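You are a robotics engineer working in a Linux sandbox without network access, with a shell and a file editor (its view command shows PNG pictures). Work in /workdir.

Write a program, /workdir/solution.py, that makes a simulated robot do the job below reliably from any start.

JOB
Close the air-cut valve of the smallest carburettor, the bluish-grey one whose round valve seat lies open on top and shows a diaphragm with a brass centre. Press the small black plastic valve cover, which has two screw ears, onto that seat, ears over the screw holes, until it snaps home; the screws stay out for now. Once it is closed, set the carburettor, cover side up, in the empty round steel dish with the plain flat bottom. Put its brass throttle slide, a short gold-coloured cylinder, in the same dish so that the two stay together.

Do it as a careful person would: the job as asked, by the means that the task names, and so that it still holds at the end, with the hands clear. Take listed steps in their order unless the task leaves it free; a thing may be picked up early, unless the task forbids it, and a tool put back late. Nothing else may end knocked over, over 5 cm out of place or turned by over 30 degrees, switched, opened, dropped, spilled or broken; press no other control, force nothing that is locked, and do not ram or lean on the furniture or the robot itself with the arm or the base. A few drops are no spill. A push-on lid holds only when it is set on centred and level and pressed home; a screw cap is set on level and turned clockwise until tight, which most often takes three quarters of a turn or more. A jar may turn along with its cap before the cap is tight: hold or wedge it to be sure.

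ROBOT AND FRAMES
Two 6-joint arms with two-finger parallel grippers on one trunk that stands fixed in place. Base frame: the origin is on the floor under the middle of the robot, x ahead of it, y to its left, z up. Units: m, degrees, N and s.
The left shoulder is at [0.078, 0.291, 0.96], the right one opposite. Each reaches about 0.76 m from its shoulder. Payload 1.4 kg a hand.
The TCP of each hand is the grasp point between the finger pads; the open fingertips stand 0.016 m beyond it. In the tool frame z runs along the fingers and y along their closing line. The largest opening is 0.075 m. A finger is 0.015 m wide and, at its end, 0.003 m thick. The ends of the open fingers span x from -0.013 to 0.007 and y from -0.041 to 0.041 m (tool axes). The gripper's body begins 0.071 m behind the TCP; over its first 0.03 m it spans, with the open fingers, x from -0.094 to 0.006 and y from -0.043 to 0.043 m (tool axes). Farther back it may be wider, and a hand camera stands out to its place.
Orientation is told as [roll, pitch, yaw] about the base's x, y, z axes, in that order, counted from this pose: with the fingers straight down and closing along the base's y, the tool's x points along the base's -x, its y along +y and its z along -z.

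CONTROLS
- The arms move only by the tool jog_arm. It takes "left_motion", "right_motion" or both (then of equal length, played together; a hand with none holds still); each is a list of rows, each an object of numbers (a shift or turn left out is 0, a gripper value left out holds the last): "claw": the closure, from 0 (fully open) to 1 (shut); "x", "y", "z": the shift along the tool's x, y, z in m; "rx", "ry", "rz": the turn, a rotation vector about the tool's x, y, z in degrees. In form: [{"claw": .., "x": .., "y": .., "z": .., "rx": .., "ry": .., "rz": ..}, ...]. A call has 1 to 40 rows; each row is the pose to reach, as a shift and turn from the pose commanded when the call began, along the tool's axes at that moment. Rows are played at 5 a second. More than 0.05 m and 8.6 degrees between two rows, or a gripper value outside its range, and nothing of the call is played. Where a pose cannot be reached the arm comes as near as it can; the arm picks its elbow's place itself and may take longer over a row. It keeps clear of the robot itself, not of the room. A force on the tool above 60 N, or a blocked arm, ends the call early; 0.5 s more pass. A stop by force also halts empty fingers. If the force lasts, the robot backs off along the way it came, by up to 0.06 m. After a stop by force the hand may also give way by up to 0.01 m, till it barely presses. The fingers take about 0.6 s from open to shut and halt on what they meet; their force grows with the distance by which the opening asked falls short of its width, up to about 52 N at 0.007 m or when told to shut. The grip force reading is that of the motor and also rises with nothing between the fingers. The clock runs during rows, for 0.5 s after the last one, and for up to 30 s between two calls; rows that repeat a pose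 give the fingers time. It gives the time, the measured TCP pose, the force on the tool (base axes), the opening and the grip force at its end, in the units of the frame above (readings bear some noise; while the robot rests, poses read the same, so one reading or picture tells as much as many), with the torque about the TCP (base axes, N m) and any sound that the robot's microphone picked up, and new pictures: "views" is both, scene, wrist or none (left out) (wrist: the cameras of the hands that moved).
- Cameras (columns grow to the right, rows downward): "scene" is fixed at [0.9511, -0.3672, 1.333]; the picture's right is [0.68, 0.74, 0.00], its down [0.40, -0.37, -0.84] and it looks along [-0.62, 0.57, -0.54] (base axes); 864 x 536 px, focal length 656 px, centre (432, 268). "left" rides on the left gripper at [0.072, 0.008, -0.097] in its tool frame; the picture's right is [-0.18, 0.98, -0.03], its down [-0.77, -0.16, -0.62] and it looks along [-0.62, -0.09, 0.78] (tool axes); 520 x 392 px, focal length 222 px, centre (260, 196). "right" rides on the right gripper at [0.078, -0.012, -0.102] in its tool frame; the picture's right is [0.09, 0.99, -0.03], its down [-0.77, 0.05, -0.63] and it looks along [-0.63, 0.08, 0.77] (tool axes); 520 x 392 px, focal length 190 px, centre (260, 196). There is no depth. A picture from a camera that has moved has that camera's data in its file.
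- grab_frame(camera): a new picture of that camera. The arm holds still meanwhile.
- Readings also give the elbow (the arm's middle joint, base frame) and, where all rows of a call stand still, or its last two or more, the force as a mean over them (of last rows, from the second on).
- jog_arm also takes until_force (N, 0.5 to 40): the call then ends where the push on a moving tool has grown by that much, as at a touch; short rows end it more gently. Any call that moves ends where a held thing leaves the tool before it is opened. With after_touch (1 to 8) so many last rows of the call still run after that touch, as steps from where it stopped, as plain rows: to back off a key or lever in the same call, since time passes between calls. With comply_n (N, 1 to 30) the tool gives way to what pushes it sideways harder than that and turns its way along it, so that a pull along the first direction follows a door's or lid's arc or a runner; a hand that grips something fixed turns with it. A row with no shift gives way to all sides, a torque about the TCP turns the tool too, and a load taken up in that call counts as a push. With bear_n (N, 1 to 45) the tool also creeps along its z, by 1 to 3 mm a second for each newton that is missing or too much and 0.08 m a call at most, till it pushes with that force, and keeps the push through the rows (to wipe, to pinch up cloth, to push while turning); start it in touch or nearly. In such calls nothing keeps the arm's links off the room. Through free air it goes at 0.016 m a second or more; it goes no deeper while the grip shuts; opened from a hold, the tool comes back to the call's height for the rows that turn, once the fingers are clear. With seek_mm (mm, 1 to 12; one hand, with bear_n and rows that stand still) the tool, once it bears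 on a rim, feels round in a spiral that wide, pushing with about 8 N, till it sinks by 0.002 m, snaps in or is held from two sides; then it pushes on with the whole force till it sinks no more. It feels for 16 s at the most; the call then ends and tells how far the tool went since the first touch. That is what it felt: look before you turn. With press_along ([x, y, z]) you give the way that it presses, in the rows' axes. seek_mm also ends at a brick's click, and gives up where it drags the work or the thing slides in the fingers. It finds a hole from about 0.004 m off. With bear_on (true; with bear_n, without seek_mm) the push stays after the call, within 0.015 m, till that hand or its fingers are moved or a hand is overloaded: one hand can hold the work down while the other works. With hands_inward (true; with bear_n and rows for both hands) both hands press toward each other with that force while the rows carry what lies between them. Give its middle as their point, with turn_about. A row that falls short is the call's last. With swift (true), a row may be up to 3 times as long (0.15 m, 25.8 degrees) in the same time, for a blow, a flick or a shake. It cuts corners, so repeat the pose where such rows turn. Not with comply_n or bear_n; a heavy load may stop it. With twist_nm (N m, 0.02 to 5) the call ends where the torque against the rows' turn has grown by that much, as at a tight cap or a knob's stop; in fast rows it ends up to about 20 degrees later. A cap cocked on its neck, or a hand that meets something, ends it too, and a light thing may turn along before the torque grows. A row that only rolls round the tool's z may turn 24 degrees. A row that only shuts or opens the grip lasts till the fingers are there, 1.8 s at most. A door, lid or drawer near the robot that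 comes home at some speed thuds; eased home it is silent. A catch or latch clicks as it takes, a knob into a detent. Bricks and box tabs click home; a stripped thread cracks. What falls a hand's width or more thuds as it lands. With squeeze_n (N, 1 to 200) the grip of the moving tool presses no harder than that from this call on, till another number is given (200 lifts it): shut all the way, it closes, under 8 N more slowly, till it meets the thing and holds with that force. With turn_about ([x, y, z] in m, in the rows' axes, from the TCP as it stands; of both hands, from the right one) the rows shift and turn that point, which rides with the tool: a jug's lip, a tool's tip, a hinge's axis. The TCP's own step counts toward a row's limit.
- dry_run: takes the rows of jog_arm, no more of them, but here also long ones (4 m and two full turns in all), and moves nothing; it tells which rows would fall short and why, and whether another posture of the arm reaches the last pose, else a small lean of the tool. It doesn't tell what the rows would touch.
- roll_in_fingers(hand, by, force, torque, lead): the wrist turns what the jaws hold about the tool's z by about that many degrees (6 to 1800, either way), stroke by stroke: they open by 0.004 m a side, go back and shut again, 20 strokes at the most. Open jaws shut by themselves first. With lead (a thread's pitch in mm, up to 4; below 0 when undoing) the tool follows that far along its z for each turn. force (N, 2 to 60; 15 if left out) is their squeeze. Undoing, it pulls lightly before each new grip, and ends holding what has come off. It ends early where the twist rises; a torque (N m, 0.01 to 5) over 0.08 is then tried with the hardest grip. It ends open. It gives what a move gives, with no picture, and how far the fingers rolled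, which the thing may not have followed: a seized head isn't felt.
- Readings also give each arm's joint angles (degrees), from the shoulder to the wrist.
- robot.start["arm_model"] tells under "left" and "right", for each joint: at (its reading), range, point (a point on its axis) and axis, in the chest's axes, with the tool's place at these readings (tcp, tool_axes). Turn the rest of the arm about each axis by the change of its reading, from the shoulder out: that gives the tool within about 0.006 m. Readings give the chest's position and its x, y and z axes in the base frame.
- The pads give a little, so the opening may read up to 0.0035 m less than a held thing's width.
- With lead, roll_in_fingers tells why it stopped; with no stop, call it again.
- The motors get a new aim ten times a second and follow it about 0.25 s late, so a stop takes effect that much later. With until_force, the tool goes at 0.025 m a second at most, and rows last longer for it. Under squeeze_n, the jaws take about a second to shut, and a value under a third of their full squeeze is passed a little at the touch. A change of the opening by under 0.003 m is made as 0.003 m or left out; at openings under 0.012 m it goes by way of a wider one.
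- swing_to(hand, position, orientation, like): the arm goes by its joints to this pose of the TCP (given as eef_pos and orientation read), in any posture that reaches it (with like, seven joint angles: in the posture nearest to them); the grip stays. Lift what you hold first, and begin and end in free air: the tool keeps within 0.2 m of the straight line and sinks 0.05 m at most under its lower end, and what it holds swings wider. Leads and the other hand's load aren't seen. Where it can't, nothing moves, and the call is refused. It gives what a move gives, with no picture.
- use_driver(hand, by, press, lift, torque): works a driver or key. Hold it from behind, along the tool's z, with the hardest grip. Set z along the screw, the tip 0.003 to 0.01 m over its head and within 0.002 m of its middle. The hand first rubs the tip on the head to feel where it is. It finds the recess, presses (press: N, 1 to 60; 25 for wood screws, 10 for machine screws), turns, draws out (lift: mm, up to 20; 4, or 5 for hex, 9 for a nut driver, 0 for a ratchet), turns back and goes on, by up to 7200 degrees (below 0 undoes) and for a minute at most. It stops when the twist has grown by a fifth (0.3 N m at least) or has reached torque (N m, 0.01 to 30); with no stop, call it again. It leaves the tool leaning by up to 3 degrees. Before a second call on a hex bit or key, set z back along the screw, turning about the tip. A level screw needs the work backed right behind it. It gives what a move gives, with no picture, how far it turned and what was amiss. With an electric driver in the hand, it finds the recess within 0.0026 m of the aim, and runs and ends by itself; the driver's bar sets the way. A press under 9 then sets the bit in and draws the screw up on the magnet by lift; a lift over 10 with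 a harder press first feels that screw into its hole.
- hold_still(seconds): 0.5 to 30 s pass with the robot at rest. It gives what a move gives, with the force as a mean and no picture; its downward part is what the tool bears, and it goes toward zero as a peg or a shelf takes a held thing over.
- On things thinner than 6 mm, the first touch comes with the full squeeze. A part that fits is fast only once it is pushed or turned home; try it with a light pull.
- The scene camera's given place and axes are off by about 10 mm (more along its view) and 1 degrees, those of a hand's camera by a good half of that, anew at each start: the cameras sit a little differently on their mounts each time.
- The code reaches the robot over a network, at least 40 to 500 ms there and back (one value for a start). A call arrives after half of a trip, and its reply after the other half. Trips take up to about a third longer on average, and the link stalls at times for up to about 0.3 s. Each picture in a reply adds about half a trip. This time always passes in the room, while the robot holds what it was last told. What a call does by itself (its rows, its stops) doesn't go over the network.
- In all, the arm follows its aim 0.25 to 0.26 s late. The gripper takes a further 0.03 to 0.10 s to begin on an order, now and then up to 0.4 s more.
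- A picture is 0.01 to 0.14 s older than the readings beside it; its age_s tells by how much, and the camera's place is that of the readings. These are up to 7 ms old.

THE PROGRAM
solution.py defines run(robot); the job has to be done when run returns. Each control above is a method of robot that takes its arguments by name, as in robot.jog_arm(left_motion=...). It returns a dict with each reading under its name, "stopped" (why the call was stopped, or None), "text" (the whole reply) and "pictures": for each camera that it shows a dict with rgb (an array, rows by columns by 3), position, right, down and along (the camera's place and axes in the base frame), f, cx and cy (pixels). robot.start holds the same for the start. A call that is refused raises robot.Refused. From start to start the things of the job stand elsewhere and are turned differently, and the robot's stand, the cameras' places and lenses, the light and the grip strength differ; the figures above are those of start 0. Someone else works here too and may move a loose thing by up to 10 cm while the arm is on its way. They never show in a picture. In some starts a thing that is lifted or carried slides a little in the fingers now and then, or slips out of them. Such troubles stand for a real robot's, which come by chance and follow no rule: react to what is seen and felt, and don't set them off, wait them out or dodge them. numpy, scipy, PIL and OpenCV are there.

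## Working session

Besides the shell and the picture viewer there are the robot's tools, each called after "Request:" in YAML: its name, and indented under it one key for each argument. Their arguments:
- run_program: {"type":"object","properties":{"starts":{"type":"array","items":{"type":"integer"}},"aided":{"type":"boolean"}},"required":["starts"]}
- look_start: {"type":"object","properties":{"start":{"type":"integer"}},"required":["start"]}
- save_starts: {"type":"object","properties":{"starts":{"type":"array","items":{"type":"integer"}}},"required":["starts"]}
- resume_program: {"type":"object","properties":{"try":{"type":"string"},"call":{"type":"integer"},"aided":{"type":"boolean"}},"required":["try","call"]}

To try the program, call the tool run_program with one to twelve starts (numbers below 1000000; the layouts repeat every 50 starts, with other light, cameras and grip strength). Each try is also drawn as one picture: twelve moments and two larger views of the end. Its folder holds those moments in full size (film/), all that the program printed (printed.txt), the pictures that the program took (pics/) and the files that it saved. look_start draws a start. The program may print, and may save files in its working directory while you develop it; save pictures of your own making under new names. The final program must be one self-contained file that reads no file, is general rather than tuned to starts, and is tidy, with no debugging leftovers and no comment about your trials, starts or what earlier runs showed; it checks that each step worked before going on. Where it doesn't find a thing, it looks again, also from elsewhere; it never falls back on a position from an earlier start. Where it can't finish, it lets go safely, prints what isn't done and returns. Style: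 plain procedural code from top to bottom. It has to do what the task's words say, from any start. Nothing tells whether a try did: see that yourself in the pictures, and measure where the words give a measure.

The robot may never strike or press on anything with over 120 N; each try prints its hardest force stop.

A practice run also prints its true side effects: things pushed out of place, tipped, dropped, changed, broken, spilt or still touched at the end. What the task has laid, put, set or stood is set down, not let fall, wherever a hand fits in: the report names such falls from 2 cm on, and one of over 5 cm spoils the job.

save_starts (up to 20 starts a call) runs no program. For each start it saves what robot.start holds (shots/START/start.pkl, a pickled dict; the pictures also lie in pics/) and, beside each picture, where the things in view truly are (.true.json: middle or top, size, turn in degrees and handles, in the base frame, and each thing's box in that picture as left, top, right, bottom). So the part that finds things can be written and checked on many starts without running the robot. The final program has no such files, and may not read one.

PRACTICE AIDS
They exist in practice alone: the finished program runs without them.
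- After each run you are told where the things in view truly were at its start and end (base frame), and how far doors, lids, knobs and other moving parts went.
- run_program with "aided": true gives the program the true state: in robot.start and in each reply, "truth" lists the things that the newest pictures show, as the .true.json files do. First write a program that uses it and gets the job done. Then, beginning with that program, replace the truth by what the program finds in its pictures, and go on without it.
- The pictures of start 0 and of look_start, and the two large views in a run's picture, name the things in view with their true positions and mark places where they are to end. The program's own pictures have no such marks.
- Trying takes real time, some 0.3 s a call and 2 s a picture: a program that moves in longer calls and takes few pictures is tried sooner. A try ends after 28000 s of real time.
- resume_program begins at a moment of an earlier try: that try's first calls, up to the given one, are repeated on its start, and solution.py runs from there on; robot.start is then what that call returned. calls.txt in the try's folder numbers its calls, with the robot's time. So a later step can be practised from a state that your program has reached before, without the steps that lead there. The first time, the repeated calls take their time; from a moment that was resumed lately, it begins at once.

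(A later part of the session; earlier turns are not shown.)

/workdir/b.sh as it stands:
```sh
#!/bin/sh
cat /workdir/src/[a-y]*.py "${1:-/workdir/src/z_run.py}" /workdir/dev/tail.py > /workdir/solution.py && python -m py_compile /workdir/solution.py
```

```bash
cd /workdir && sed -n 590,1125p solution.py
```

```text
# ---------------------------------------------------------------- the things, and finding them

SEAT = np.array([16.4, -34.4])
EARS = np.array([(13.4, -10.3), (-13.4, 10.3)])
LOBE = np.array([0, 17.5])
COVER_HOME = pose_of((*SEAT, -1), 46)
DISH_FLOOR = 14


def pattern(channel, margin, *patches, striped=False, within=('bench', 'dish')):
    """What a thing looks like in a channel: (corners, shade) patches, on shade 1 within a margin.

    A patch with no shade is left out of account.
    """
    return Record(channel=channel, margin=margin, patches=patches, striped=striped, within=within)


COVER_PARTS = [disc(0, 0, 13.5, 0, 4.5), disc(0, 0, 8, 0, 9), disc(*LOBE, 5, 0, 5),
               *(disc(*ear, 5, 0, 4) for ear in EARS)]
CARB_PARTS = [np.vstack([box((-21, 21), [24], (1, 42)), box((-18, 18), [46], (4, 39))]),
              box((-25, 25), (9, 27), (0, 44)), box((-34.5, -30), (-24, 8), (2, 40)),
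              apply(turn(Y, 90), disc(-20.5, -8, 16.5, -22, 33)),
              apply(turn(X, 90), disc(0, 20.5, 13, 15, 49)), box((25, 35), (10, 14), (40, 44)),
              disc(*SEAT, 13.3, 33, 47), disc(*SEAT + EARS[0], 4.4, 38, 47)]
SLIDE_PART = apply(turn(Y, 90), disc(-8.5, 0, 8.5, -18.5, 18.5))
FITTINGS = [(disc(-18.2, -19.2, 7, 45), 0.25), (disc(-8.6, -11.4, 5, 46), 0.3),
            (disc(-1.2, -2.4, 7, 48.5), 0.3), (disc(-18.2, -19.2, 4.8, 45), 0.7),
            (disc(-18.2, -19.2, 2.2, 45), 0), (disc(-8.6, -11.4, 2.8, 46), 0.75),
            (disc(-1.2, -2.4, 4.5, 48.5), 0.8)]
OPEN_SEAT = [*((disc(*SEAT + ear, 4.4, 46.7), 0.55) for ear in EARS),
             *((disc(*SEAT + ear, 2, 46.7), 0) for ear in EARS), (disc(*SEAT, 13.3, 46.7), 0.55),
             (disc(*SEAT, 11.3, 46.7), 0.2), (disc(*SEAT, 6, 46.7), 1)]
CLOSED_SEAT = [(apply(COVER_HOME, part), 0) for part in COVER_PARTS]
CARB_OUTLINE = [pattern('tone', 12, *((part, 0) for part in CARB_PARTS), within=['bench']),
                pattern('edges', 12, *((part, 2) for part in CARB_PARTS), within=['dish'])]
CARB_CASTING = [*CARB_OUTLINE, pattern('tone', 0, *FITTINGS)]
CARB_OPEN = [*CARB_OUTLINE, pattern('tone', 0, *FITTINGS, *OPEN_SEAT)]
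CARB_CLOSED = [*CARB_OUTLINE, pattern('tone', 0, *FITTINGS, *CLOSED_SEAT)]
COVER_LOOKS = [pattern('tone', 4, *((part, 0) for part in COVER_PARTS),
                       *((disc(*ear, 1.8, 2), 0.5) for ear in EARS))]
DISH_LOOKS = [pattern('warmth', 14, (disc(0, 0, 74, 42), 0)),
              pattern('edges', 7, (disc(0, 0, 76, 42), 2), (disc(0, 0, 71, 42), 1),
                      (disc(0, 0, 66, 42), None))]
SLIDE_LOOKS = [pattern('grey', 22, (SLIDE_PART, 2), striped=True, within=['bench']),
               pattern('edges', 22, (SLIDE_PART, 2), within=['bench']),
               pattern('warmth', 6, (SLIDE_PART, 2), within=['dish'])]
DIAPHRAGM = Record(size=12, level=46.7, looks=[
    pattern('tone', 0, (disc(0, 0, 11, 46.7), 0.2), (disc(0, 0, 6, 46.7), 1))])
PAD_SKIN = 2.2
CHART_STEP = 4
CHART = level_grid((500, 0), (440, 1100), CHART_STEP)
FROM_SHOULDER = length(abs(CHART) - (60, 300, 0))


def hand_pose(x, y, z, heading, lean, back=0.0):
    """Tool pose with the fingertips' middle some way behind a point; leaning points them ahead."""
    return (shift(x, y, z + PAD_SKIN) @ turn(Z, heading) @ shift(-back, 0, 0)
            @ turn(Y, 180 - lean) @ shift(0, 0, -TIP[Z]))


def grip(pose, width, opening, cost=0.0, slack=6, bears=0.0, presses=False):
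    """A way to hold a thing: the tool's pose in its frame and the width that the fingers meet.

    While they shut, they may bear on the bench with some newtons, so as not to ride over a low rim.
    """
    return Record(pose=pose, width=width, opening=opening, cost=cost, slack=slack, bears=bears,
                  presses=presses)


def finger_span(lean, height):
    """How far a finger reaches behind and ahead of its tip's middle, up to a height above that."""
    lean = np.radians(lean)
    behind = 7 * np.cos(lean) + (height + 7 * np.sin(lean)) * max(np.tan(lean), 0)
    ahead = 6 * np.cos(lean) + (height - 6 * np.sin(lean)) * max(np.tan(np.pi / 4 - lean), 0)
    return behind, ahead


def carb_grips():
    """Behind the flange, which holds best, by the float bowl, or across the throat."""
    grips = []
    for lean in (37, 45, 52):
        grips.append(grip(hand_pose(-26.5, -8, 14, 0, lean, finger_span(lean, 30)[1]), 34, 52))
    for lean, height in ((15, 16), (25, 16), (35, 16), (45, 18), (52, 20), (58, 25)):
        pose = hand_pose(0, 18, height, -90, lean, finger_span(lean, 26)[1])
        grips.append(grip(pose, 49, OPEN, 0.6 + abs(lean - 35) / 60))
    for lean in (0, 10, 20):
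        pose = hand_pose(0, 18, 16, 90, lean, -finger_span(lean, 26)[0])
        grips.append(grip(pose, 49, OPEN, 1))
    for lean, heading in product((0, 15, 30, 43, 52), (90, -90)):
        pose = hand_pose(-0.5, 0, 18, heading, lean, lean / 10)
        grips.append(grip(pose, 66, OPEN, 1 + (lean > 50)))
    return grips


def carb_handles():
    """Holds that reach farther, but serve only to drag it: by the seat, the bowl or the flange.

    Across the seat's lobe a finger comes close to the diaphragm's tab, so that is the last choice.
    """
    handles = [grip(hand_pose(0, 34, 25, skew - 90, 58), 43, 70, abs(skew) / 20, slack=14)
               for skew in (-14, 0, 14)]
    handles += [grip(hand_pose(-29, -8, 25, skew, 58), 34, 52, abs(skew) / 20)
                for skew in (-8, 0, 8)]
    for skew, lean in product(range(-30, 21, 10), (45, 52, 58, 63)):
        cost, lobe = (lean - 45) / 30, LOBE[Y] * np.sin(np.radians(205 + skew))
        handles += [grip(hand_pose(*SEAT, 44, 115 + skew, lean, -5), 33, 56, cost, slack=14),
                    grip(hand_pose(*SEAT, 43, 205 + skew, lean, -3.5 - lobe), 36, 56,
                         cost + 3 + abs(skew) / 20, slack=14)]
    return handles


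def low_pose(heading, lean, height):
    """Tool pose over a low thing's middle, with the fingers' lowest corner at a height."""
    back = np.interp(lean, (0, 10, 20, 30, 46), (0, -1.5, -3.5, -4.5, -6))
    return hand_pose(0, 0, height + 7 * abs(np.sin(np.radians(lean))), heading, lean, back)


def cover_grips():
    """By the rim between the ears; only a fairly upright hand can press it home."""
    grips = []
    for skew, heading, lean in product((-12, 0, 12), (116, 296), (0, 10, 20, 30)):
        grips.append(grip(low_pose(heading + skew, lean, 0.4), 24.5, 41,
                          abs(skew) / 30 + (lean / 20) ** 2,
                          slack=2, bears=lean / 20, presses=True))
    for skew, heading, lean in product((-20, 0, 20), (116, 296), (0, 15, 30, 39, 46, 52)):
        grips.append(grip(low_pose(heading + skew, lean, 0.5), 25, 41,
                          abs(skew) / 30 + lean / 100, bears=lean / 20))
    return grips


def slide_grips():
    """Across it, also somewhat askew, or by its ends."""
    ways = (0, 16, 34, 0), (-22, 16, 38, 3), (22, 16, 38, 3), (90, 36, 52, 0.5)
    return [grip(low_pose(heading + flip, lean, 3), width, opening, cost + lean / 100)
            for (heading, width, opening, cost), flip, lean
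            in product(ways, (0, 180), (0, 12, 24, 34, 43, 52))]


def make_things():
    """Size is the radius, level the height of what shows best, sure the score of a clear find."""
    things = [
        Record(name='dish', size=75, level=42, symmetry=1, grain=1.0, sure=0.53,
               guises=[DISH_LOOKS], parts=[disc(0, 0, 75, 0, 42)]),
        Record(name='carburettor', size=60, level=46, symmetry=360, grain=0.5, sure=0.62, weight=3,
               guises=[CARB_OPEN], parts=CARB_PARTS, grips=carb_grips()),
        Record(name='valve cover', size=23, level=3, symmetry=360, grain=0.3, sure=0.85, weight=0,
               guises=[COVER_LOOKS], parts=COVER_PARTS, grips=cover_grips()),
        Record(name='throttle slide', size=21, level=8.5, symmetry=180, grain=0.35, sure=0.6,
               weight=0, guises=[SLIDE_LOOKS], parts=[SLIDE_PART], grips=slide_grips())]
    for thing in things:
        thing.looks, thing.place, thing.known, thing.doubted = thing.guises[0], None, False, np.inf
    return things


def footing(job, thing, place):
    """The height of what a thing rests on at a place: the bench, the dish's floor or the seat."""
    if thing is job.cover and job.carb.place is not None:
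        seat = (resting(job, job.carb) @ COVER_HOME)[:3, 3]
        if length(place[:2] - seat[:2]) < 14:
            return seat[Z]
    if thing is job.dish or job.dish.place is None or length(place[:2] - job.dish.place[:2]) > 62:
        return 0
    return DISH_FLOOR


def resting(job, thing):
    return pose_of(thing.place, footing(job, thing, thing.place))


def sharpness(view, grid):
    """How well a view shows level points: best from near and from straight above."""
    sight = view.pose[:3, 3] - grid
    steepness = np.maximum(sight[..., Z], 0) / length(sight)
    return sample(view, view.free, grid) * (view.focal / length(sight)) ** 2 * steepness ** 3


def chart(views, channel, level):
    """A channel averaged over some views, as a map of the bench."""
    grid, total, weights = CHART + [0, 0, level], 0, 1e-3
    for view in views:
        weight = sharpness(view, grid)
        total += weight * sample(view, blur(getattr(view, channel), 1), grid)
        weights += weight
    return total / weights


def cell(places):
    """The rows and columns of some places in such a map."""
    first, last = CHART[0, 0, :2], CHART[-1, -1, :2]
    return tuple(np.int32((np.clip(places[:, :2], first, last) - first) / CHART_STEP).T[::-1])


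def sketch(view, look, pose, grid, step):
    """A pattern as a view would show it on a level grid, and where it counts."""
    eye, level = view.pose[:3, 3], grid[0, 0, Z]
    shades, counts = np.full(grid.shape[:2], 100, np.uint8), np.zeros(grid.shape[:2], np.uint8)
    for corners, shade in look.patches:
        sight = apply(pose, corners) - eye
        spots = eye + sight * (level - eye[Z]) / np.minimum(sight[:, Z:], -1) - grid[0, 0]
        paint(counts, spots[:, :2] / step, 2 if shade is None else 1)
        if shade is not None:
            paint(shades, spots[:, :2] / step, 100 * shade)
    distance = cv2.distanceTransform(np.uint8(counts == 0), cv2.DIST_L2, 3)
    counts = (distance <= look.margin / step) & (counts < 2)
    haze = 0.7 * length(eye - pose[:3, 3]) / view.focal / step
    return blur(shades, max(haze, 0.7)), np.float32(counts)


def likeness(image, free, shades, counts):
    """Correlation of a sketch with the free part of an image, for every shift of the sketch."""
    def total(layer, kernel):
        return cv2.matchTemplate(layer * free, kernel, cv2.TM_CCORR)

    shades = (shades - np.average(shades, weights=counts + 1e-9)) * counts
    area = total(free, counts) + 1
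    mean = total(image, counts) / area
    spread = np.abs(total(image ** 2, counts) - area * mean ** 2) + counts.sum() * 0.04 ** 2
    return ((total(image, shades) - mean * total(free, shades))
            / np.sqrt(spread * np.sum(shades ** 2) + 1))


def stripes(image, yaw, step):
    """How strongly an image is striped along a direction."""
    down, right = np.gradient(image, step)
    slope = (right + 1j * down) * np.exp(-1j * np.radians(yaw))
    return blur(np.tanh(20 * (abs(slope.imag) - abs(slope.real))), 1.5 / step)


def match(views, thing, guess, reach, turns, step, height=0.0):
    """The score and place at which a thing best fits the three best views, near a guess."""
    looks = [look for look in thing.looks if ('dish' if height else 'bench') in look.within]
    inner = level_grid(guess, thing.size + looks[0].margin + 3, step, thing.level + height)
    border = round(reach / step)
    outer = level_grid(guess, (len(inner) // 2 + border) * step, step, thing.level + height)
    core = level_grid(guess, thing.size, thing.size / 3, thing.level + height)
    weights = np.array([np.sqrt(sharpness(view, core)).mean() + 1e-6 for view in views])
    weights[np.argsort(-weights)[3:]] = 0
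    scores = 0
    for (view, weight), look in product(zip(views, weights / weights.sum()), looks):
        if weight > 0:
            pixels = step * view.focal / length(view.pose[:3, 3] - core[3, 3])
            image = sample(view, blur(getattr(view, look.channel), 0.4 * pixels), outer)
            free = np.floor(sample(view, view.free, outer))
            scores += weight / len(looks) * np.array([
                likeness(stripes(image, yaw, step) if look.striped else image, free,
                         *sketch(view, look, pose_of((*guess[:2], yaw), height), inner, step))
                for yaw in guess[2] + turns])
    score, (x, y, index) = peak(scores)
    return score, np.add(guess, [(x - border) * step, (y - border) * step,
                                 np.interp(index, range(len(turns)), turns)])


def refine(views, thing, guess, height=0.0):
    """The score and exact place of a thing that lies within some mm and degrees of a guess."""
    for reach, turns, step in (7, np.arange(-16, 17, 4), 2), (2, np.arange(-4, 5, 2), 1):
        score, guess = match(views, thing, guess, reach, turns[abs(turns) < thing.symmetry],
                             step * thing.grain, height)
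    return score, guess


def slide_credit(views, place):
    """How far a striped patch passes for the slide: it has to be brass and to stop at both ends."""
    grid = level_grid((0, 0), (42, 9), 0.8, 8.5)
    along, grid = grid[0, :, X], apply(pose_of(place), grid)
    weights = [sharpness(view, grid) + 1e-6 for view in views]
    warmth = np.average([sample(view, view.warmth, grid) for view in views], (0, 1), weights)
    striped = np.average([stripes(sample(view, view.grey, grid), 0, 0.8) for view in views],
                         (0, 1), weights)
    beyond = max(striped[along < -26].mean(), striped[along > 26].mean())
    return (np.interp(warmth[abs(along) < 15].mean(), (0.08, 0.18), (0.6, 1))
            * np.interp(beyond, (0.17, 0.37), (1, 0.6)))


def recognise(job, views, thing, spot):
    """The score and place of a thing that may lie near a spot, turned any way.

    The dish is searched as a whole, and its reflections are allowed for in the score.
    """
    height = footing(job, thing, spot)
    reach, stride, step, allowance = 14 + thing.size / 4, 12, 4 * thing.grain, 1
    if height == DISH_FLOOR:
        spot = (*job.dish.place[:2], spot[2])
        reach, stride, step, allowance = 70 - 0.6 * thing.size, 8, 3 * thing.grain, 1.25
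    _, place = match(views, thing, spot, reach, np.arange(0, thing.symmetry, stride), step, height)
    score, place = refine(views, thing, place, height)
    if thing is job.slide and not height:
        allowance = slide_credit(views, place)
    return score * allowance, place


def search(job, views, thing):
    """The places on the bench that look most like a thing, the best first."""
    promise = (chart(views, 'edges', thing.level) if thing is not job.dish
               else (0.4 - chart(views, 'warmth', thing.level)) * job.bench)
    scale = 0.45 * thing.size / CHART_STEP
    promise = (blur(promise, scale) - blur(promise, 2 * scale)) * job.bench
    for other in others(job, thing):
        if other.size > thing.size and other is not job.dish:
            promise[length(CHART[..., :2] - other.place[:2]) < 0.6 * other.size] = 0
    finds = []
    for _ in range(4 if thing.size > 50 else 12):
        spot = CHART.reshape(-1, 3)[promise.argmax()]
        promise[length(CHART - spot) < 1.5 * thing.size] = 0
        finds.append(recognise(job, views, thing, spot))
    places = []
    for _, place in sorted(finds, key=lambda find: -find[0]):
        if all(apart(place, better) > thing.size for better in places):
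            places.append(place)
    return places


def others(job, *things):
    return [other for other in job.things
            if other.place is not None and not any(other is thing for thing in things)]


def map_bench(job):
    """Note where the bench lies within reach, and how far each spot is from its edge.

    It is the largest patch, narrow gaps aside, that is about as warm as where its marks are.
    """
    warmth = chart(job.views, 'warmth', 0)
    marks = np.vstack([view.marks for view in job.views])
    warm = np.uint8(warmth > 0.75 * np.median(warmth[cell(marks)]))
    warm = cv2.morphologyEx(warm, cv2.MORPH_OPEN, np.ones((13, 13))) * (FROM_SHOULDER < 900)
    if not warm.any():
        raise Trouble('the bench is not to be seen')
    patches = cv2.connectedComponents(cv2.dilate(warm, np.ones((35, 35))))[1][warm > 0]
    bench = np.zeros(warm.shape, np.uint8)
    paint(bench, np.argwhere(warm)[patches == np.bincount(patches).argmax(), ::-1], 1)
    job.bench = (bench > 0) & (FROM_SHOULDER < 780)
    job.from_edge = cv2.distanceTransform(bench, cv2.DIST_L2, 5) * CHART_STEP


# ---------------------------------------------------------------- looking

def photograph(job, camera):
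    return job.robot.grab_frame(camera=camera)['pictures'][camera]


def look(job, arm):
    """Take a hand's picture, and learn from it where the hand truly is."""
    view = add_view(job, photograph(job, arm.name), arm)
    calibrate(job, 2)
    arm.trim = view.pose @ invert(view.given)
    return view


def look_over(job):
    view = make_view(photograph(job, 'scene'))
    view.pose = job.views[0].pose
    blank_out(view, [part for arm in job.arms for part in arm_parts(arm)])
    return view


def viewpoints(job, arm, target, nearest, farthest, height):
    """Reachable tool poses from which a point shows beside the fingers, with their joint angles."""
    def spread(low, high):
        return job.random.uniform(low, high, 12000)

    sight = (turn(Y, spread(-26, -12)) @ turn(X, spread(-22, 22))
             @ shift(0, 0, spread(nearest, farthest)))
    seen_at = arm.mount[:3, 3] + sight[:, :3, 3]
    poses = (shift(*target) @ turn(Z, spread(-180, 180)) @ turn(Y, 180 - spread(-30, 50))
             @ turn(X, spread(-40, 40)) @ shift(*-seen_at.T))
    joints = rough_joints(arm, poses)
    reachable = np.minimum(joint_margin(joints), body_margin(arm.side, joints)) > 8
    poses, joints = poses[reachable], joints[reachable]
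    x, y, z = (apply(poses, hand_points(OPEN)) * [1, arm.side, 1]).min(1).T
    clear = (x > 170) & (y > -280) & (z > height)
    return poses[clear], joints[clear]


def look_at(job, target, distance, earlier=()):
    """Look at a point from as steeply above as a hand can, and not from where earlier views did.

    What is round the point should neither lie behind a finger nor outside the picture.
    """
    options, ring = [], disc(*target[:2], 0.3 * distance, target[Z])
    for arm in job.arms:
        poses, _ = viewpoints(job, arm, target, distance, distance + 250, TRAVEL_HEIGHT)
        if not len(poses):
            continue
        sight = (poses @ arm.mount)[:, :3, 3] - target
        way = sight / length(sight)[:, None]
        cost = length(sight) / way[:, Z] ** 1.5 * (1.25 if arm.parked else 1)
        cost /= 0.2 + sample(arm.outlook, arm.outlook.free, apply(invert(poses), ring)).mean(1)
        for view in earlier:
            other = view.pose[:3, 3] - target
            cost *= 1 + np.exp(-length(way - other / length(other)) ** 2 / 0.1)
        options += zip(cost, [arm] * len(cost), poses)
    if not options:
        return look_over(job)
    _, arm, pose = min(options, key=lambda option: option[0])
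    call_up(job, arm)
    travel(job, arm, pose)
    return look(job, arm)


def overview(job):
    """Take fresh pictures from above, each time from other places, till they cover the bench."""
    map_bench(job)
    job.overview = [look_over(job)]
    unseen = job.bench & (FROM_SHOULDER < 730)
    for side in (1, -1):
        for _ in range(7):
            need = blur(unseen, 12) * (CHART[..., Y] * side > 0)
            if need.max() < 0.3:
                break
            target = job.random.choice(CHART[need > 0.9 * need.max()])
            job.overview.append(look_at(job, target, 280))
            seen = cv2.erode(sharpness(job.overview[-1], CHART), np.ones((7, 7))) > 0.1
            unseen &= ~seen & (length(CHART - target) > 60)


def inspect(job, thing, guess):
    """Look at a place closely from two sides, for a thing in each of its guises."""
    target, views = (*guess[:2], thing.level + footing(job, thing, guess)), []
    for _ in range(2):
        views.append(look_at(job, target, max(150, 2.8 * thing.size), views))
    finds = []
    for looks in thing.guises:
        thing.looks = looks
        finds.append((*recognise(job, views, thing, guess), looks, views))
    return best(finds)


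def locate(job, thing):
    """Find a thing where it was last, or else by searching the bench."""
    for attempt in range(3):
        if attempt or not job.overview:
            overview(job)
        finds, looks = [], thing.looks
        for guess in search(job, job.overview, thing)[:3] if thing.place is None else [thing.place]:
            finds.append(inspect(job, thing, guess))
            if finds[-1][0] > thing.sure:
                break
        thing.score, thing.place, thing.looks, thing.views = best(finds)
        thing.known = thing.score > 0.82 * thing.sure
        if thing.known:
            return
        thing.place, thing.looks = None, looks
    raise Trouble(f'the {thing.name} is not to be found')


def take_stock(job):
    """Find whatever isn't known for sure, and see whether the cover lies on the seat."""
    for thing in job.things:
        if thing is job.cover and job.carb.looks is CARB_CLOSED:
            seat = resting(job, job.carb) @ COVER_HOME
            thing.score, place = refine(job.carb.views, thing, place_of(seat), seat[Z, 3] + 1)
            thing.place = None if job.snapped else place
        elif not thing.known:
            locate(job, thing)
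    job.snapped &= job.carb.looks is CARB_CLOSED


def watch_dish(job, arm):
    """Take pictures with a hand and of the scene, and see that the dish isn't elsewhere."""
    views, dish = [look(job, arm), look_over(job)], job.dish
    finds = []
    for view in views:
        blank_out(view, [apply(tool_pose(arm), part) for part in arm.holding])
        finds.append(refine([view], dish, match([view], dish, dish.place, 112, np.zeros(1), 4)[1]))
    score, place = best(finds)
    if score > 0.72 * dish.sure and apart(place, dish.place) > 15:
        dish.place = place
        raise Trouble('the dish has been moved')
    return views


def confirm(job, arm, thing):
    """Make sure that a thing is still in its place; a clear, steep look also refines that place.

    A place that was doubted once and then borne out by close looks isn't doubted again.
    """
    views, height = watch_dish(job, arm), footing(job, thing, thing.place)
    finds = [refine([view], thing, thing.place, height) for view in views]
    there = any(score > 0.5 * thing.sure and apart(place, thing.place) < 6
                for score, place in finds)
    if not there and apart(thing.doubted, thing.place) > 4:
        thing.doubted = thing.place
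        raise Trouble(f'the {thing.name} may have been moved')
    score, place = finds[0]
    sight = views[0].pose[:3, 3] - (*place[:2], height + thing.level)
    clear = score > max(0.82 * thing.score, 0.6) and sight[Z] > 0.65 * length(sight)
    if clear and not height and thing is not job.dish:
        thing.place = place


def survey(job):
    """Show each hand's camera the bench from many postures, and calibrate from these pictures."""
    scene = add_view(job, photograph(job, 'scene'))
    marks = scene.marks[length(scene.marks) < 800]
    middle = np.median(marks, 0) if len(marks) > 50 else (500, 0)
    for arm in job.arms:
        poses, joints = viewpoints(job, arm, (*middle, 0), 200, 480, TRAVEL_HEIGHT + 20)
        if len(poses) < 20:
            continue
        call_up(job, arm)
        novelty = np.full(len(poses), 1e3)
        distance = length((poses @ arm.mount)[:, :3, 3] - (*middle, 0))
        for width in (OPEN, OPEN, OPEN, 26, 26, 26, 26, OPEN, OPEN, OPEN):
            choice = np.argmax(novelty / distance)
            novelty = np.minimum(novelty, length((joints - joints[choice]) * [2, 1, 1, 1, 1, 0.6]))
            if abs(arm.width - width) > 3:
                set_fingers(job, arm, width)
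            travel(job, arm, poses[choice])
            find_fingertips(add_view(job, photograph(job, arm.name), arm))
        park(job, arm)
    calibrate(job, 12)
    scene.given, scene.slip, scene.doubt = scene.pose, np.zeros(6), scene.doubt / 1000
    job.surveyed = True


def begin(robot):
    job = Record(robot=robot, arms=[], things=make_things(), random=np.random.default_rng(0),
                 views=[], overview=[], links=[], errors=np.zeros(len(ERROR_DOUBT)),
                 surveyed=False, snapped=False, stage=0, setbacks=0, nudges=0)
    job.dish, job.carb, job.cover, job.slide = job.things
    for name, side in (('left', 1), ('right', -1)):
        pose, picture = read_pose(robot.start, name), robot.start['pictures'][name]
        joints, mount = inverse(side, pose), invert(pose) @ camera_pose(picture)
        arm = Record(name=name, side=side, joints=joints, aim=joints, command=joints,
                     lead=np.zeros(6), width=OPEN, load=0, holding=[], parked=False,
                     zero=0, scale=0, sag=0, drift=np.eye(4), trim=np.eye(4),
                     base=shift(0, 0, -ROUGH_BENCH), mount=mount, given_mount=mount)
        arm.outlook = make_view(picture, arm)
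        job.arms.append(arm)
    read(job, robot.start)
    return job


# ---------------------------------------------------------------- planning

HOP_COST = 2.0
```

```bash
cd /workdir && sed -n 1120,1565p solution.py
```

```text
    return job


# ---------------------------------------------------------------- planning

HOP_COST = 2.0
APPROACH = shift(0, 0, -55)


def clearance(job, points, *ignored):
    """The least gap between each set of points and the things or the robot's own cross-bar.

    A set whose first point is in the dish is kept within the dish's wall, any other outside it.
    """
    gap = np.maximum(points[..., X] - 140, points[..., Z] - 130)
    for thing in others(job, *ignored):
        local = apply(invert(resting(job, thing)), points)
        if thing is job.dish:
            out = length(local[..., :2]) - np.interp(local[..., Z], (DISH_FLOOR, 42), (62, 72))
            out = np.where(out[..., :1] < 0, np.maximum(-out, out - 14), out - 4)
            gap = np.minimum(gap, np.maximum(out, local[..., Z] - 42))
        else:
            for part in thing.parts:
                gap = np.minimum(gap, np.maximum(part.min(0) - local, local - part.max(0)).max(-1))
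    return gap.min(-1)


def strain(arm, poses):
    """How awkward tool poses are for an arm; infinite where it can't reach them."""
    joints = rough_joints(arm, poses)
    margin = np.minimum(joint_margin(joints), body_margin(arm.side, joints))
    cost = (np.maximum(50 - joints[..., 2], 0) / 30) ** 2 + (np.maximum(15 - margin, 0) / 12) ** 2
    return np.where(margin > 3, cost, np.inf)


def efforts(job, thing, poses, *ignored, room=0, grips=None):
    """Cost of taking or leaving a thing: a row for each arm and grip, a column for each pose."""
    table = []
    for arm, grip in product(job.arms, grips or thing.grips):
        tool = poses @ grip.pose
        cost = grip.cost / 2 + strain(arm, tool) * (5 if grip.presses else 1)
        usable = np.isfinite(cost)
        tool = tool[usable]
        points = hand_points(grip.width + room if room else grip.opening)
        low = points[apply(grip.pose, points)[:, Z] < 60]
        gap = clearance(job, apply(tool, low), thing, *ignored)
        cost[usable] += np.where(gap > -3, (np.maximum(9 - gap, 0) / 6) ** 2, np.inf)
        cost[usable] += strain(arm, tool @ APPROACH) / 5
        cost[usable] += np.minimum(strain(arm, raised(tool, 55)) / 5, 2)
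        table.append(cost)
    return np.array(table)


def from_clutter(job):
    """A map of the distance to whatever lies on the bench and has no part in the job."""
    clutter = blur(chart(job.overview, 'edges', 0), 3) > 0.2
    clutter |= cv2.dilate(chart(job.overview, 'warmth', 0), np.ones((19, 19))) < 0.15
    for thing in others(job):
        clutter &= apart(CHART, thing.place) > thing.size + 30
    return cv2.distanceTransform(np.uint8(~clutter), cv2.DIST_L2, 3) * CHART_STEP


def resting_poses(job, thing):
    """Where a thing is, followed by some poses on clear bench where it could be put meanwhile."""
    free = (job.from_edge > 0.8 * thing.size + 14) & (from_clutter(job) > thing.size + 40)
    free &= (FROM_SHOULDER < 640) & (CHART[..., X] > 220) & (apart(CHART, thing.place) < 500)
    for other in others(job, thing):
        free &= apart(CHART, other.place) > thing.size + other.size + 20
    places = np.repeat(CHART[free], 6, axis=0)
    distance = np.maximum(np.repeat(FROM_SHOULDER[free], 6), 450)
    places = places[np.argsort(distance - job.random.gumbel(0, 100, len(places)))[:2000]]
    places[:, 2] = job.random.uniform(-180, 180, len(places))
    return np.vstack([[resting(job, thing)], pose_of(places)])


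def cost_to_go(table, arrival):
    """Least cost from each pose, where ending in a pose has its own cost of arrival."""
    cost = arrival
    for _ in range(3):
        cost = np.minimum(cost, HOP_COST + (table + (table + cost).min(1)[:, None]).min(0))
    return cost


def next_hop(job, thing, poses, table, arrival):
    """Arm, grip and goal of the next move from the first pose; None where no move helps."""
    way = length(poses[:, :3, 3] - poses[0, :3, 3]) / 500
    total = HOP_COST + table[:, :1] + table + way + cost_to_go(table, arrival)
    if total.min() >= arrival[0]:
        return None
    row, column = np.unravel_index(total.argmin(), total.shape)
    return *list(product(job.arms, thing.grips))[row], poses[column]


def slide_goals(job):
    """Poses for the slide in the dish beside the carburettor's flange, and their efforts."""
    middle = np.array([*job.dish.place[:2], job.carb.place[2]])
    poses = np.array([pose_of(middle + (0, 0, bearing), DISH_FLOOR + above)
                      @ shift(out, 0, 0) @ turn(Z, yaw) for bearing, out, yaw, above
                      in product(range(150, 241, 15), (37, 44), (60, 90, 120), (2, 9))])
    gap = clearance(job, apply(poses, SLIDE_PART[::5]), job.slide)
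    cost = (np.maximum(8 - gap, 0) / 3) ** 2 + (poses[:, Z, 3] - DISH_FLOOR) / 6
    return poses[gap > 1], efforts(job, job.slide, poses[gap > 1], room=5) + cost[gap > 1]


def carb_goals(job):
    """Poses for the carburettor in the dish; their efforts count that of adding the slide."""
    poses = np.array([pose_of((*job.dish.place[:2], yaw)) @ shift(*aside, DISH_FLOOR)
                      for yaw, aside in product(range(0, 360, 20), ((13, -1), (8, -4)))])
    table, place = efforts(job, job.carb, poses, room=6), job.carb.place
    for column in np.flatnonzero(np.isfinite(table.min(0))):
        job.carb.place = place_of(poses[column])
        table[:, column] += slide_goals(job)[1].min(initial=12)
    job.carb.place = place
    return poses, table


def plan_to_dish(job, thing):
    goals, last = carb_goals(job) if thing is job.carb else slide_goals(job)
    poses = resting_poses(job, thing)
    table = np.hstack([efforts(job, thing, poses), last])
    arrival = np.r_[np.full(len(poses), np.inf), np.zeros(len(goals))]
    return next_hop(job, thing, np.vstack([poses, goals]), table, arrival)


def pressing_efforts(job, carb_poses):
    """Cost of pressing the cover home, for each arm and grip and each pose of the carburettor."""
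    seats = carb_poses @ COVER_HOME
    return np.array([(grip.cost if grip.presses else np.inf) + 6 * strain(arm, seats @ grip.pose)
                     + strain(arm, raised(seats, 55) @ grip.pose)
                     for arm, grip in product(job.arms, job.cover.grips)])


def plan_closing(job):
    """The thing to move next toward a closed valve, and its hop; a goal of None is the seat."""
    carb_poses, cover_poses = resting_poses(job, job.carb), resting_poses(job, job.cover)
    pressing = pressing_efforts(job, carb_poses)
    start = np.r_[0, np.full(len(cover_poses) - 1, np.inf)]
    table = efforts(job, job.cover, cover_poses)
    unhindered = efforts(job, job.cover, cover_poses, job.carb)
    if np.isinf(unhindered[:, 0].min()):
        return job.cover, None
    here, elsewhere = ((pressing + (costs + cost_to_go(costs, start)).min(1)[:, None]).min(0)
                       for costs in (table, unhindered))
    moving = efforts(job, job.carb, carb_poses)
    into_dish = (moving + carb_goals(job)[1].min(1)[:, None]).min(0)
    onward = cost_to_go(moving, np.minimum(into_dish, 30))
    hop = next_hop(job, job.carb, carb_poses, moving, np.r_[here[0], elsewhere[1:]] + 0.7 * onward)
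    if hop or np.isinf(here[0]):
        return job.carb, hop
    direct = table + pressing[:, :1]
    arm, grip = list(product(job.arms, job.cover.grips))[direct[:, 0].argmin()]
    hop = next_hop(job, job.cover, cover_poses, table, direct.min(0))
    return job.cover, hop or (arm, grip, None)


def plan_drag(job):
    """Arm, hold and goal for dragging a carburettor that is too far off to be lifted."""
    start, handles = resting(job, job.carb), carb_handles()
    moves = np.vstack([np.zeros(3), job.random.uniform(-1, 1, (400, 3)) * (45, 45, 30)])
    swept = start @ pose_of(np.linspace(0, moves, 4)[1:])
    gap = clearance(job, apply(swept, np.vstack(CARB_PARTS)), job.carb).min(0)
    ends = cell(swept[-1, :, :3, 3])
    gap = np.minimum(gap, np.minimum(job.from_edge, from_clutter(job))[ends] - job.carb.size)
    goals = swept[-1, gap >= min(gap[0], 8)]
    table = efforts(job, job.carb, goals, grips=handles)
    lifting = np.minimum(efforts(job, job.carb, goals).min(0), 8)
    total = table[:, :1] + table + lifting + length(abs(goals[:, :2, 3]) - (60, 300)) / 30
    if np.isinf(total.min()):
        raise Trouble('the carburettor is out of reach')
    row, column = np.unravel_index(total.argmin(), total.shape)
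    return *list(product(job.arms, handles))[row], goals[column]


# ---------------------------------------------------------------- handling

def holds(arm, grip):
    return abs(arm.width - grip.width) < grip.slack


def pick(job, thing, arm, grip):
    """Take a thing and lift it a little; gives the tool's pose in the thing's frame."""
    grip.cost += 0.6  # should this try fail, the next one leans toward another grip
    call_up(job, arm)
    travel(job, arm, raised(resting(job, thing), 25) @ grip.pose @ APPROACH)
    confirm(job, arm, thing)
    pose = resting(job, thing) @ grip.pose
    set_fingers(job, arm, grip.opening)
    move(job, arm, pose @ APPROACH)
    near = pose @ shift(0, 0, -36 if thing is job.carb else -8)
    move(job, arm, near)
    settle(job, arm, near, 1.5)
    move(job, arm, pose, 3)
    settle(job, arm, pose, 0.6 if grip.presses else 1.3)
    if grip.bears:
        move(job, arm, raised(pose, -0.5), press=grip.bears)
    held = invert(resting(job, thing)) @ tool_pose(arm)
    set_fingers(job, arm, 0, squeeze_n=60)
    if not holds(arm, grip):
        let_go(job, arm, grip.opening)
        raise Trouble(f'the fingers missed the {thing.name}')
    held = held @ shift(0, (invert(held) @ grip.pose)[Y, 3], 0)
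    arm.load, arm.holding = thing.weight, [apply(invert(held), part) for part in thing.parts]
    return held


def let_go(job, arm, opening):
    """Open the fingers and draw them back the way they point."""
    arm.load, arm.holding = 0, []
    set_fingers(job, arm, opening)
    pose = tool_pose(arm)
    move(job, arm, raised(pose, 6) @ shift(0, 0, -12), 3)
    move(job, arm, raised(pose, 25) @ APPROACH)


def carry(job, thing, arm, held, goal):
    """Bring a held thing over a goal, keeping it level and low, but above what lies on the way."""
    joints = np.linspace(arm.joints, joints_for(arm, goal @ held), 30)
    places = np.array([place_of(pose) for pose in arm.trim @ true_pose(arm, joints) @ invert(held)])
    room = 24 if thing is job.carb else 15
    levels = np.arange(room, TRAVEL_HEIGHT + 10, 3)
    poses = pose_of(places, levels[:, None])
    clear = clearance(job, apply(poses, np.vstack(thing.parts)[::3]), thing) >= room
    clear &= clearance(job, apply(poses @ held, hand_points(arm.width)), thing) >= 12
    clear &= (levels[:, None] > 60) | (from_clutter(job)[cell(places)] > thing.size + 15)
    needed = np.where(clear, room, levels[:, None] + 3).max(0)
    heights = np.max(needed - np.maximum(apart(places, places[:, None]) - 20, 0), 1)
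    path = pose_of(places, heights) @ held
    move(job, arm, path[0], 5)
    settle(job, arm, path[0], 3)
    follow(job, arm, joints_for(arm, path), 10)


def set_down(job, thing, arm, held, goal):
    """Lower a held thing onto a goal beneath it, and let go once it has got there.

    One that has tilted in the fingers touches early; an eased grip lets it right itself.
    """
    pose = goal @ held
    settle(job, arm, raised(pose, tool_pose(arm)[Z, 3] - pose[Z, 3]), 3)
    move(job, arm, raised(pose, 12), 5)
    settle(job, arm, raised(pose, 12), 2.5)
    bottom = raised(pose, footing(job, thing, place_of(goal)) - goal[Z, 3] - 1)
    move(job, arm, bottom, 2, press=arm.load + 0.5)
    short = tool_pose(arm)[Z, 3] - pose[Z, 3]
    if short > 10 + thing.size / 5:
        raise Trouble(f'something is in the way of the {thing.name}')
    arm.load = 0
    if thing.weight or short > 4:
        set_fingers(job, arm, 0, squeeze_n=8)
        move(job, arm, bottom, press=3)
    follow(job, arm, arm.joints, 2)
    thing.place = place_of(goal)
    let_go(job, arm, arm.width + (8 if goal[Z, 3] else 16))


def put_aside(job, thing, arm, grip, held):
    """Set a thing down on clear bench nearby; if it has slipped out, note where."""
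    if arm.width < 5:
        thing.place = place_of(tool_pose(arm) @ invert(held))
        return
    poses = resting_poses(job, thing)
    cost = efforts(job, thing, poses, grips=[grip])[0 if arm.side > 0 else 1]
    cost += apart(poses[:, :3, 3], tool_pose(arm)[:3, 3]) / 100
    cost[0] += 20
    carry(job, thing, arm, held, poses[cost.argmin()])
    set_down(job, thing, arm, held, poses[cost.argmin()])


def transfer(job, thing, arm, grip, goal):
    held = pick(job, thing, arm, grip)
    try:
        carry(job, thing, arm, held, goal)
        if goal[Z, 3]:
            confirm(job, arm, job.dish)
        else:
            watch_dish(job, arm)
        set_down(job, thing, arm, held, goal)
    except Trouble:
        put_aside(job, thing, arm, grip, held)
        raise


def drag(job, arm, handle, goal):
    held = pick(job, job.carb, arm, handle)
    arm.load = 0
    move(job, arm, goal @ held, 2)
    job.carb.place = place_of(tool_pose(arm) @ invert(held))
    follow(job, arm, arm.joints, 2)
    let_go(job, arm, handle.opening)


# ---------------------------------------------------------------- closing the valve

def stray_diaphragm(job):
    """The poses of the diaphragm and of its seat, if it shows off the open seat's middle."""
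    casting = Record(**{**vars(job.carb), 'looks': CARB_CASTING})
    seat = pose_of(refine(job.carb.views, casting, job.carb.place)[1]) @ COVER_HOME
    score, place = match(job.carb.views, DIAPHRAGM, place_of(seat), 12, np.zeros(1), 0.4)
    if job.carb.looks is CARB_OPEN and score > 0.6 and apart(place, place_of(seat)) > 2.5:
        return pose_of(place, seat[Z, 3]), seat
    return None


def reseat_diaphragm(job, arm, grip):
    """Slide a diaphragm that lies on the seat's rim back in, under the shut fingertips."""
    job.nudges += 1
    astray, home = (pose @ grip.pose for pose in stray_diaphragm(job))
    call_up(job, arm)
    travel(job, arm, raised(astray, 60))
    confirm(job, arm, job.carb)
    set_fingers(job, arm, 0, squeeze_n=8)
    move(job, arm, raised(astray, 8))
    settle(job, arm, raised(astray, 8), 0.6)
    move(job, arm, astray, 1.5, press=1)
    move(job, arm, home @ invert(astray) @ tool_pose(arm), 1, press=1.5)
    move(job, arm, raised(home, 60), 4)


def measure_hold(job, arm, held):
    """Hold the cover over plain bench beside the seat, and see how it sits in the fingers.

    Half hidden as it is, it counts as turned only where that fits clearly better.
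    """
    over_seat = raised(resting(job, job.carb) @ COVER_HOME, 18)
    poses = over_seat @ shift(*np.vstack([disc(0, 0, 50, 0), disc(0, 0, 80, 0)]).T)
    eye = (held @ arm.mount)[:3, 3]
    behind = apply(poses, np.linspace(0, -eye * over_seat[Z, 3] / eye[Z], 8))
    cost = (np.maximum(40 - clearance(job, behind, job.cover), 0) + strain(arm, poses @ held)
            + length(poses[:, :3, 3] - over_seat[:3, 3]) / 10)
    move(job, arm, poses[cost.argmin()] @ held)
    view = look(job, arm)
    expected = tool_pose(arm) @ invert(held)
    guess, height = place_of(expected), expected[Z, 3]
    score, place = match([view], job.cover, guess, 7, np.zeros(1), job.cover.grain, height)
    score, place = best([(score + 0.04, place), refine([view], job.cover, guess, height)])
    if score < 0.53 or apart(place, guess) > 7:
        raise Trouble('the valve cover has shifted in the fingers')
    return invert(pose_of(place) @ invert(pose_of(guess)) @ expected) @ tool_pose(arm)


def press_cover(job, arm, held):
    """Press the held cover onto the seat, trying small turns and shifts, till it snaps home."""
    move(job, arm, raised(resting(job, job.carb) @ COVER_HOME, 55) @ held)
    confirm(job, arm, job.carb)
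    home = resting(job, job.carb) @ COVER_HOME
    move(job, arm, raised(home, 12) @ held)
    for aside in (0, 0, 0), (0, 0, 3.5), (0, 0, -3.5), (2, 0, 0), (-1, 1.7, 0), (-1, -1.7, 0):
        pose = home @ pose_of(aside) @ held
        move(job, arm, raised(pose, 5), 3)
        settle(job, arm, raised(pose, 5), 0.5)
        move(job, arm, raised(pose, -1), 1.5, press=1.5)
        for force in (4, 8):
            move(job, arm, raised(pose, -1), press=force)
            if job.snapped:
                follow(job, arm, arm.joints, 2, press=1)
                let_go(job, arm, arm.width + 10)
                return
    move(job, arm, raised(home, 18) @ held, 3)
    raise Trouble("the valve cover didn't snap home")


def fit_cover(job, arm, grip):
    """Close the valve. A cover that lies loose on the seat is first put down on the bench again."""
    held = pick(job, job.cover, arm, grip)
    job.carb.guises = [CARB_OPEN, CARB_CLOSED]
    try:
        if job.carb.looks is CARB_CLOSED:
            raise Trouble('the valve cover lay loose on the seat')
        carry(job, job.cover, arm, held, resting(job, job.carb) @ COVER_HOME)
        held = measure_hold(job, arm, held)
        press_cover(job, arm, held)
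    except Trouble:
        put_aside(job, job.cover, arm, grip, held)
        raise


# ---------------------------------------------------------------- the job

STAGES = ['closing the valve', 'setting the carburettor in the dish', 'adding the throttle slide']
MOST_STEPS, MOST_SETBACKS, MOST_NUDGES = 36, 9, 4


def advance(job):
    """See how the work stands and make the next move, if one is left."""
    if not job.surveyed:
        stand_back(job)
        survey(job)
    job.dish.known &= not job.snapped
    take_stock(job)
    if not job.snapped:
        job.stage, (thing, hop) = 0, plan_closing(job)
    elif not footing(job, job.carb, job.carb.place):
        job.stage, thing, hop = 1, job.carb, plan_to_dish(job, job.carb)
    elif not footing(job, job.slide, job.slide.place):
        job.stage, thing, hop = 2, job.slide, plan_to_dish(job, job.slide)
    else:
        job.stage = len(STAGES)
        return
    thing.known = job.carb.known = False
    if hop is None and thing is job.carb:
        drag(job, *plan_drag(job))
    elif hop is None:
        thing.place, job.overview = None, []
        raise Trouble(f'the {thing.name} is out of reach')
    elif hop[2] is not None:
        transfer(job, thing, *hop)
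    elif job.nudges < MOST_NUDGES and stray_diaphragm(job):
        reseat_diaphragm(job, *hop[:2])
    else:
        fit_cover(job, *hop[:2])


def stand_back(job):
    """Take both hands away from the work, empty and open."""
    for arm in job.arms:
        if not arm.parked:
            if arm.holding or tool_pose(arm)[Z, 3] < TRAVEL_HEIGHT:
                let_go(job, arm, 1.3 * arm.width)
            park(job, arm)
            set_fingers(job, arm, OPEN)


def attempt(job, step):
    """Tells whether a step went well; after a setback, everything has to be looked at again."""
    try:
        step(job)
    except (Trouble, job.robot.Refused) as trouble:
        print(f'Setback: {trouble}')
        job.setbacks += 1
        for thing in job.things:
            thing.known = False
        return False
    return True


def run(robot):
    job = begin(robot)
    for _ in range(MOST_STEPS):
        if not attempt(job, advance):
            attempt(job, stand_back)
        if job.stage == len(STAGES) or job.setbacks > MOST_SETBACKS:
            break
    if not attempt(job, stand_back):
        attempt(job, stand_back)
    left = STAGES[job.stage:]
    print('Not done: ' + ', '.join(left) if left else 'Done')
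```

```bash
cd /workdir && ./b.sh && wc -l solution.py
```

```text
1658 solution.py
```

Request:
run_program:
  starts: [2201,2302,2406,2508,2610,2713]

```text
start 2201: the program ran to its end; ended at 683 s after 216 calls; force stops 0; side effects: none; picture: runs/046_start2201/film.png
truly, at the start (base frame, m): small carburettor middle [0.46, -0.048, 0.794], turned -80.0 degrees; steel parts dish middle [0.531, 0.16, 0.792], turned 27.0 degrees; brass throttle slide middle [0.281, 0.195, 0.779], turned -3.0 degrees; valve diaphragm middle [0.432, -0.069, 0.815]; black valve cover middle [0.476, -0.134, 0.775], turned -86.0 degrees
truly, at the end (base frame, m): small carburettor middle [0.545, 0.157, 0.808], turned 0.0 degrees; steel parts dish middle [0.531, 0.159, 0.792], turned 26.0 degrees; brass throttle slide middle [0.486, 0.17, 0.793], turned -105.0 degrees; wire brush middle [0.565, 0.482, 0.791], turned -97.0 degrees
Done

start 2302: the program ran to its end; ended at 769 s after 226 calls; force stops 0; side effects: none; picture: runs/046_start2302/film.png
truly, at the start (base frame, m): small carburettor middle [0.416, -0.3, 0.803], turned -21.0 degrees; steel parts dish middle [0.489, -0.051, 0.801], turned 5.0 degrees; brass throttle slide middle [0.327, -0.136, 0.788], turned 8.0 degrees; black valve cover middle [0.231, -0.418, 0.784], turned -141.0 degrees; valve diaphragm middle [0.419, -0.336, 0.824]; paper offcut middle [0.522, -0.494, 0.798], its own corners [[0.526, -0.433, 0.791], [0.482, -0.524, 0.78], [0.51, -0.532, 0.796], [0.573, -0.483, 0.824]], 100% lying open
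truly, at the end (base frame, m): small carburettor middle [0.497, 0.026, 0.817], turned -20.0 degrees; steel parts dish middle [0.485, 0.034, 0.801], turned 5.0 degrees; brass throttle slide middle [0.445, 0.051, 0.802], turned -109.0 degrees; paper offcut middle [0.522, -0.494, 0.798], its own corners [[0.526, -0.433, 0.791], [0.482, -0.524, 0.78], [0.51, -0.532, 0.796], [0.573, -0.483, 0.824]], 100% lying open; clutch pulley middle [0.599, -0.494, 0.801], turned -131.0 degrees; flat paper towel middle [0.262, -0.814, 0.78], its own corners [[0.267, -0.691, 0.78], [0.126, -0.812, 0.78], [0.264, -0.918, 0.789], [0.391, -0.83, 0.78]], 100% lying open; long paper towel middle [0.192, -0.821, 0.781], its own corners [[0.17, -0.703, 0.78], [0.096, -0.769, 0.78], [0.242, -0.908, 0.782], [0.251, -0.789, 0.782]], 100% lying open
Done

start 2406: the program ran to its end; ended at 785 s after 263 calls; force stops 0; side effects: none; picture: runs/046_start2406/film.png
truly, at the start (base frame, m): small carburettor middle [0.436, 0.029, 0.794], turned 14.0 degrees; steel parts dish middle [0.419, 0.306, 0.791], turned -114.0 degrees; brass throttle slide middle [0.35, 0.171, 0.779], turned -39.0 degrees; wire brush middle [0.558, 0.435, 0.79], turned -89.0 degrees; valve diaphragm middle [0.459, 0.002, 0.815]; black valve cover middle [0.434, -0.123, 0.775], turned -102.0 degrees; long paper towel middle [0.641, -0.455, 0.772], its own corners [[0.55, -0.375, 0.771], [0.533, -0.473, 0.771], [0.733, -0.492, 0.773], [0.667, -0.393, 0.773]], 100% lying open; creased paper towel middle [0.645, -0.518, 0.772], its own corners [[0.587, -0.461, 0.771], [0.607, -0.573, 0.771], [0.724, -0.572, 0.771], [0.717, -0.491, 0.771]], 100% lying open
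truly, at the end (base frame, m): small carburettor middle [0.436, 0.306, 0.808], turned 0.0 degrees; steel parts dish middle [0.419, 0.306, 0.791], turned -114.0 degrees; brass throttle slide middle [0.376, 0.316, 0.793], turned 76.0 degrees; black valve cover middle [0.452, 0.275, 0.835], turned -1.0 degrees; valve diaphragm middle [0.452, 0.275, 0.829]; wire brush middle [0.558, 0.435, 0.79], turned -89.0 degrees
truly, parts that move: dark starter shaft turns from 0 (shut) to 360 (open) degrees: -0 at the start, -0 to -0 on the way, -0 at the end; choke lever turns from 0 (shut) to 50 (open) degrees: 0 at the start, 0 to 0 on the way, 0 at the end
Done

start 2508: the program ran to its end; ended at 722 s after 226 calls; force stops 0; side effects: none; picture: runs/046_start2508/film.png
truly, at the start (base frame, m): small carburettor middle [0.375, 0.031, 0.798], turned -169.0 degrees; steel parts dish middle [0.428, 0.276, 0.796], turned 77.0 degrees; brass throttle slide middle [0.258, 0.119, 0.783], turned 179.0 degrees; valve diaphragm middle [0.353, 0.059, 0.819]; black valve cover middle [0.438, -0.132, 0.779], turned -76.0 degrees; wire brush middle [0.529, 0.415, 0.795], turned -68.0 degrees; small cleaning brush middle [0.637, 0.477, 0.783], turned -87.0 degrees
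truly, at the end (base frame, m): small carburettor middle [0.412, 0.272, 0.812], turned -160.0 degrees; steel parts dish middle [0.428, 0.276, 0.796], turned 77.0 degrees; brass throttle slide middle [0.472, 0.274, 0.797], turned -84.0 degrees; black valve cover middle [0.387, 0.296, 0.839], turned -162.0 degrees; valve diaphragm middle [0.387, 0.296, 0.833]; wire brush middle [0.529, 0.415, 0.795], turned -68.0 degrees
truly, parts that move: throttle drum turns from 0 (shut) to 75 (open) degrees: -0 at the start, -0 to -0 on the way, -0 at the end
Done

start 2610: the program ran to its end; ended at 677 s after 215 calls; force stops 0; side effects: none; picture: runs/046_start2610/film.png
truly, at the start (base frame, m): small carburettor middle [0.465, -0.252, 0.803], turned -76.0 degrees; steel parts dish middle [0.525, -0.029, 0.801], turned -26.0 degrees; brass throttle slide middle [0.334, -0.094, 0.788], turned -154.0 degrees; valve diaphragm middle [0.438, -0.275, 0.824]; black valve cover middle [0.295, -0.355, 0.784], turned -117.0 degrees; paper offcut middle [0.599, -0.418, 0.798], its own corners [[0.599, -0.357, 0.79], [0.561, -0.451, 0.781], [0.59, -0.456, 0.796], [0.65, -0.403, 0.822]], 100% lying open; clutch pulley middle [0.673, -0.42, 0.8], turned -129.0 degrees
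truly, at the end (base frame, m): small carburettor middle [0.526, -0.015, 0.817], turned 81.0 degrees; steel parts dish middle [0.525, -0.029, 0.801], turned -25.0 degrees; brass throttle slide middle [0.515, -0.072, 0.802], turned 172.0 degrees; long paper towel middle [0.279, -0.762, 0.781], its own corners [[0.253, -0.644, 0.78], [0.181, -0.713, 0.78], [0.332, -0.846, 0.782], [0.336, -0.727, 0.782]], 100% lying open; flat paper towel middle [0.349, -0.752, 0.78], its own corners [[0.349, -0.629, 0.78], [0.212, -0.755, 0.78], [0.354, -0.855, 0.789], [0.478, -0.763, 0.78]], 100% lying open; crumpled tissue middle [0.375, -0.775, 0.788]; paper offcut middle [0.599, -0.418, 0.798], its own corners [[0.599, -0.357, 0.79], [0.561, -0.451, 0.781], [0.59, -0.456, 0.796], [0.65, -0.403, 0.822]], 100% lying open; creased paper towel middle [0.245, -0.816, 0.781], its own corners [[0.232, -0.735, 0.781], [0.182, -0.837, 0.781], [0.277, -0.906, 0.78], [0.319, -0.836, 0.781]], 100% lying open
Done

start 2713: the program ran to its end; ended at 721 s after 249 calls; force stops 0; side effects: none; picture: runs/046_start2713/film.png
truly, at the start (base frame, m): small carburettor middle [0.46, 0.031, 0.796], turned 31.0 degrees; steel parts dish middle [0.414, 0.286, 0.793], turned -11.0 degrees; brass throttle slide middle [0.355, 0.131, 0.781], turned -162.0 degrees; valve diaphragm middle [0.49, 0.012, 0.817]; wire brush middle [0.567, 0.387, 0.792], turned -89.0 degrees; black valve cover middle [0.427, -0.157, 0.776], turned -74.0 degrees; long paper towel middle [0.665, -0.476, 0.774], its own corners [[0.57, -0.4, 0.772], [0.558, -0.499, 0.772], [0.759, -0.508, 0.774], [0.688, -0.413, 0.775]], 100% lying open; small float bowl middle [0.682, 0.366, 0.784], turned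 10.0 degrees
truly, at the end (base frame, m): small carburettor middle [0.479, 0.306, 0.81], turned -1.0 degrees; steel parts dish middle [0.462, 0.306, 0.793], turned -12.0 degrees; brass throttle slide middle [0.416, 0.309, 0.794], turned 90.0 degrees; black valve cover middle [0.495, 0.274, 0.837], turned -2.0 degrees; wire brush middle [0.567, 0.387, 0.792], turned -89.0 degrees
Done
```

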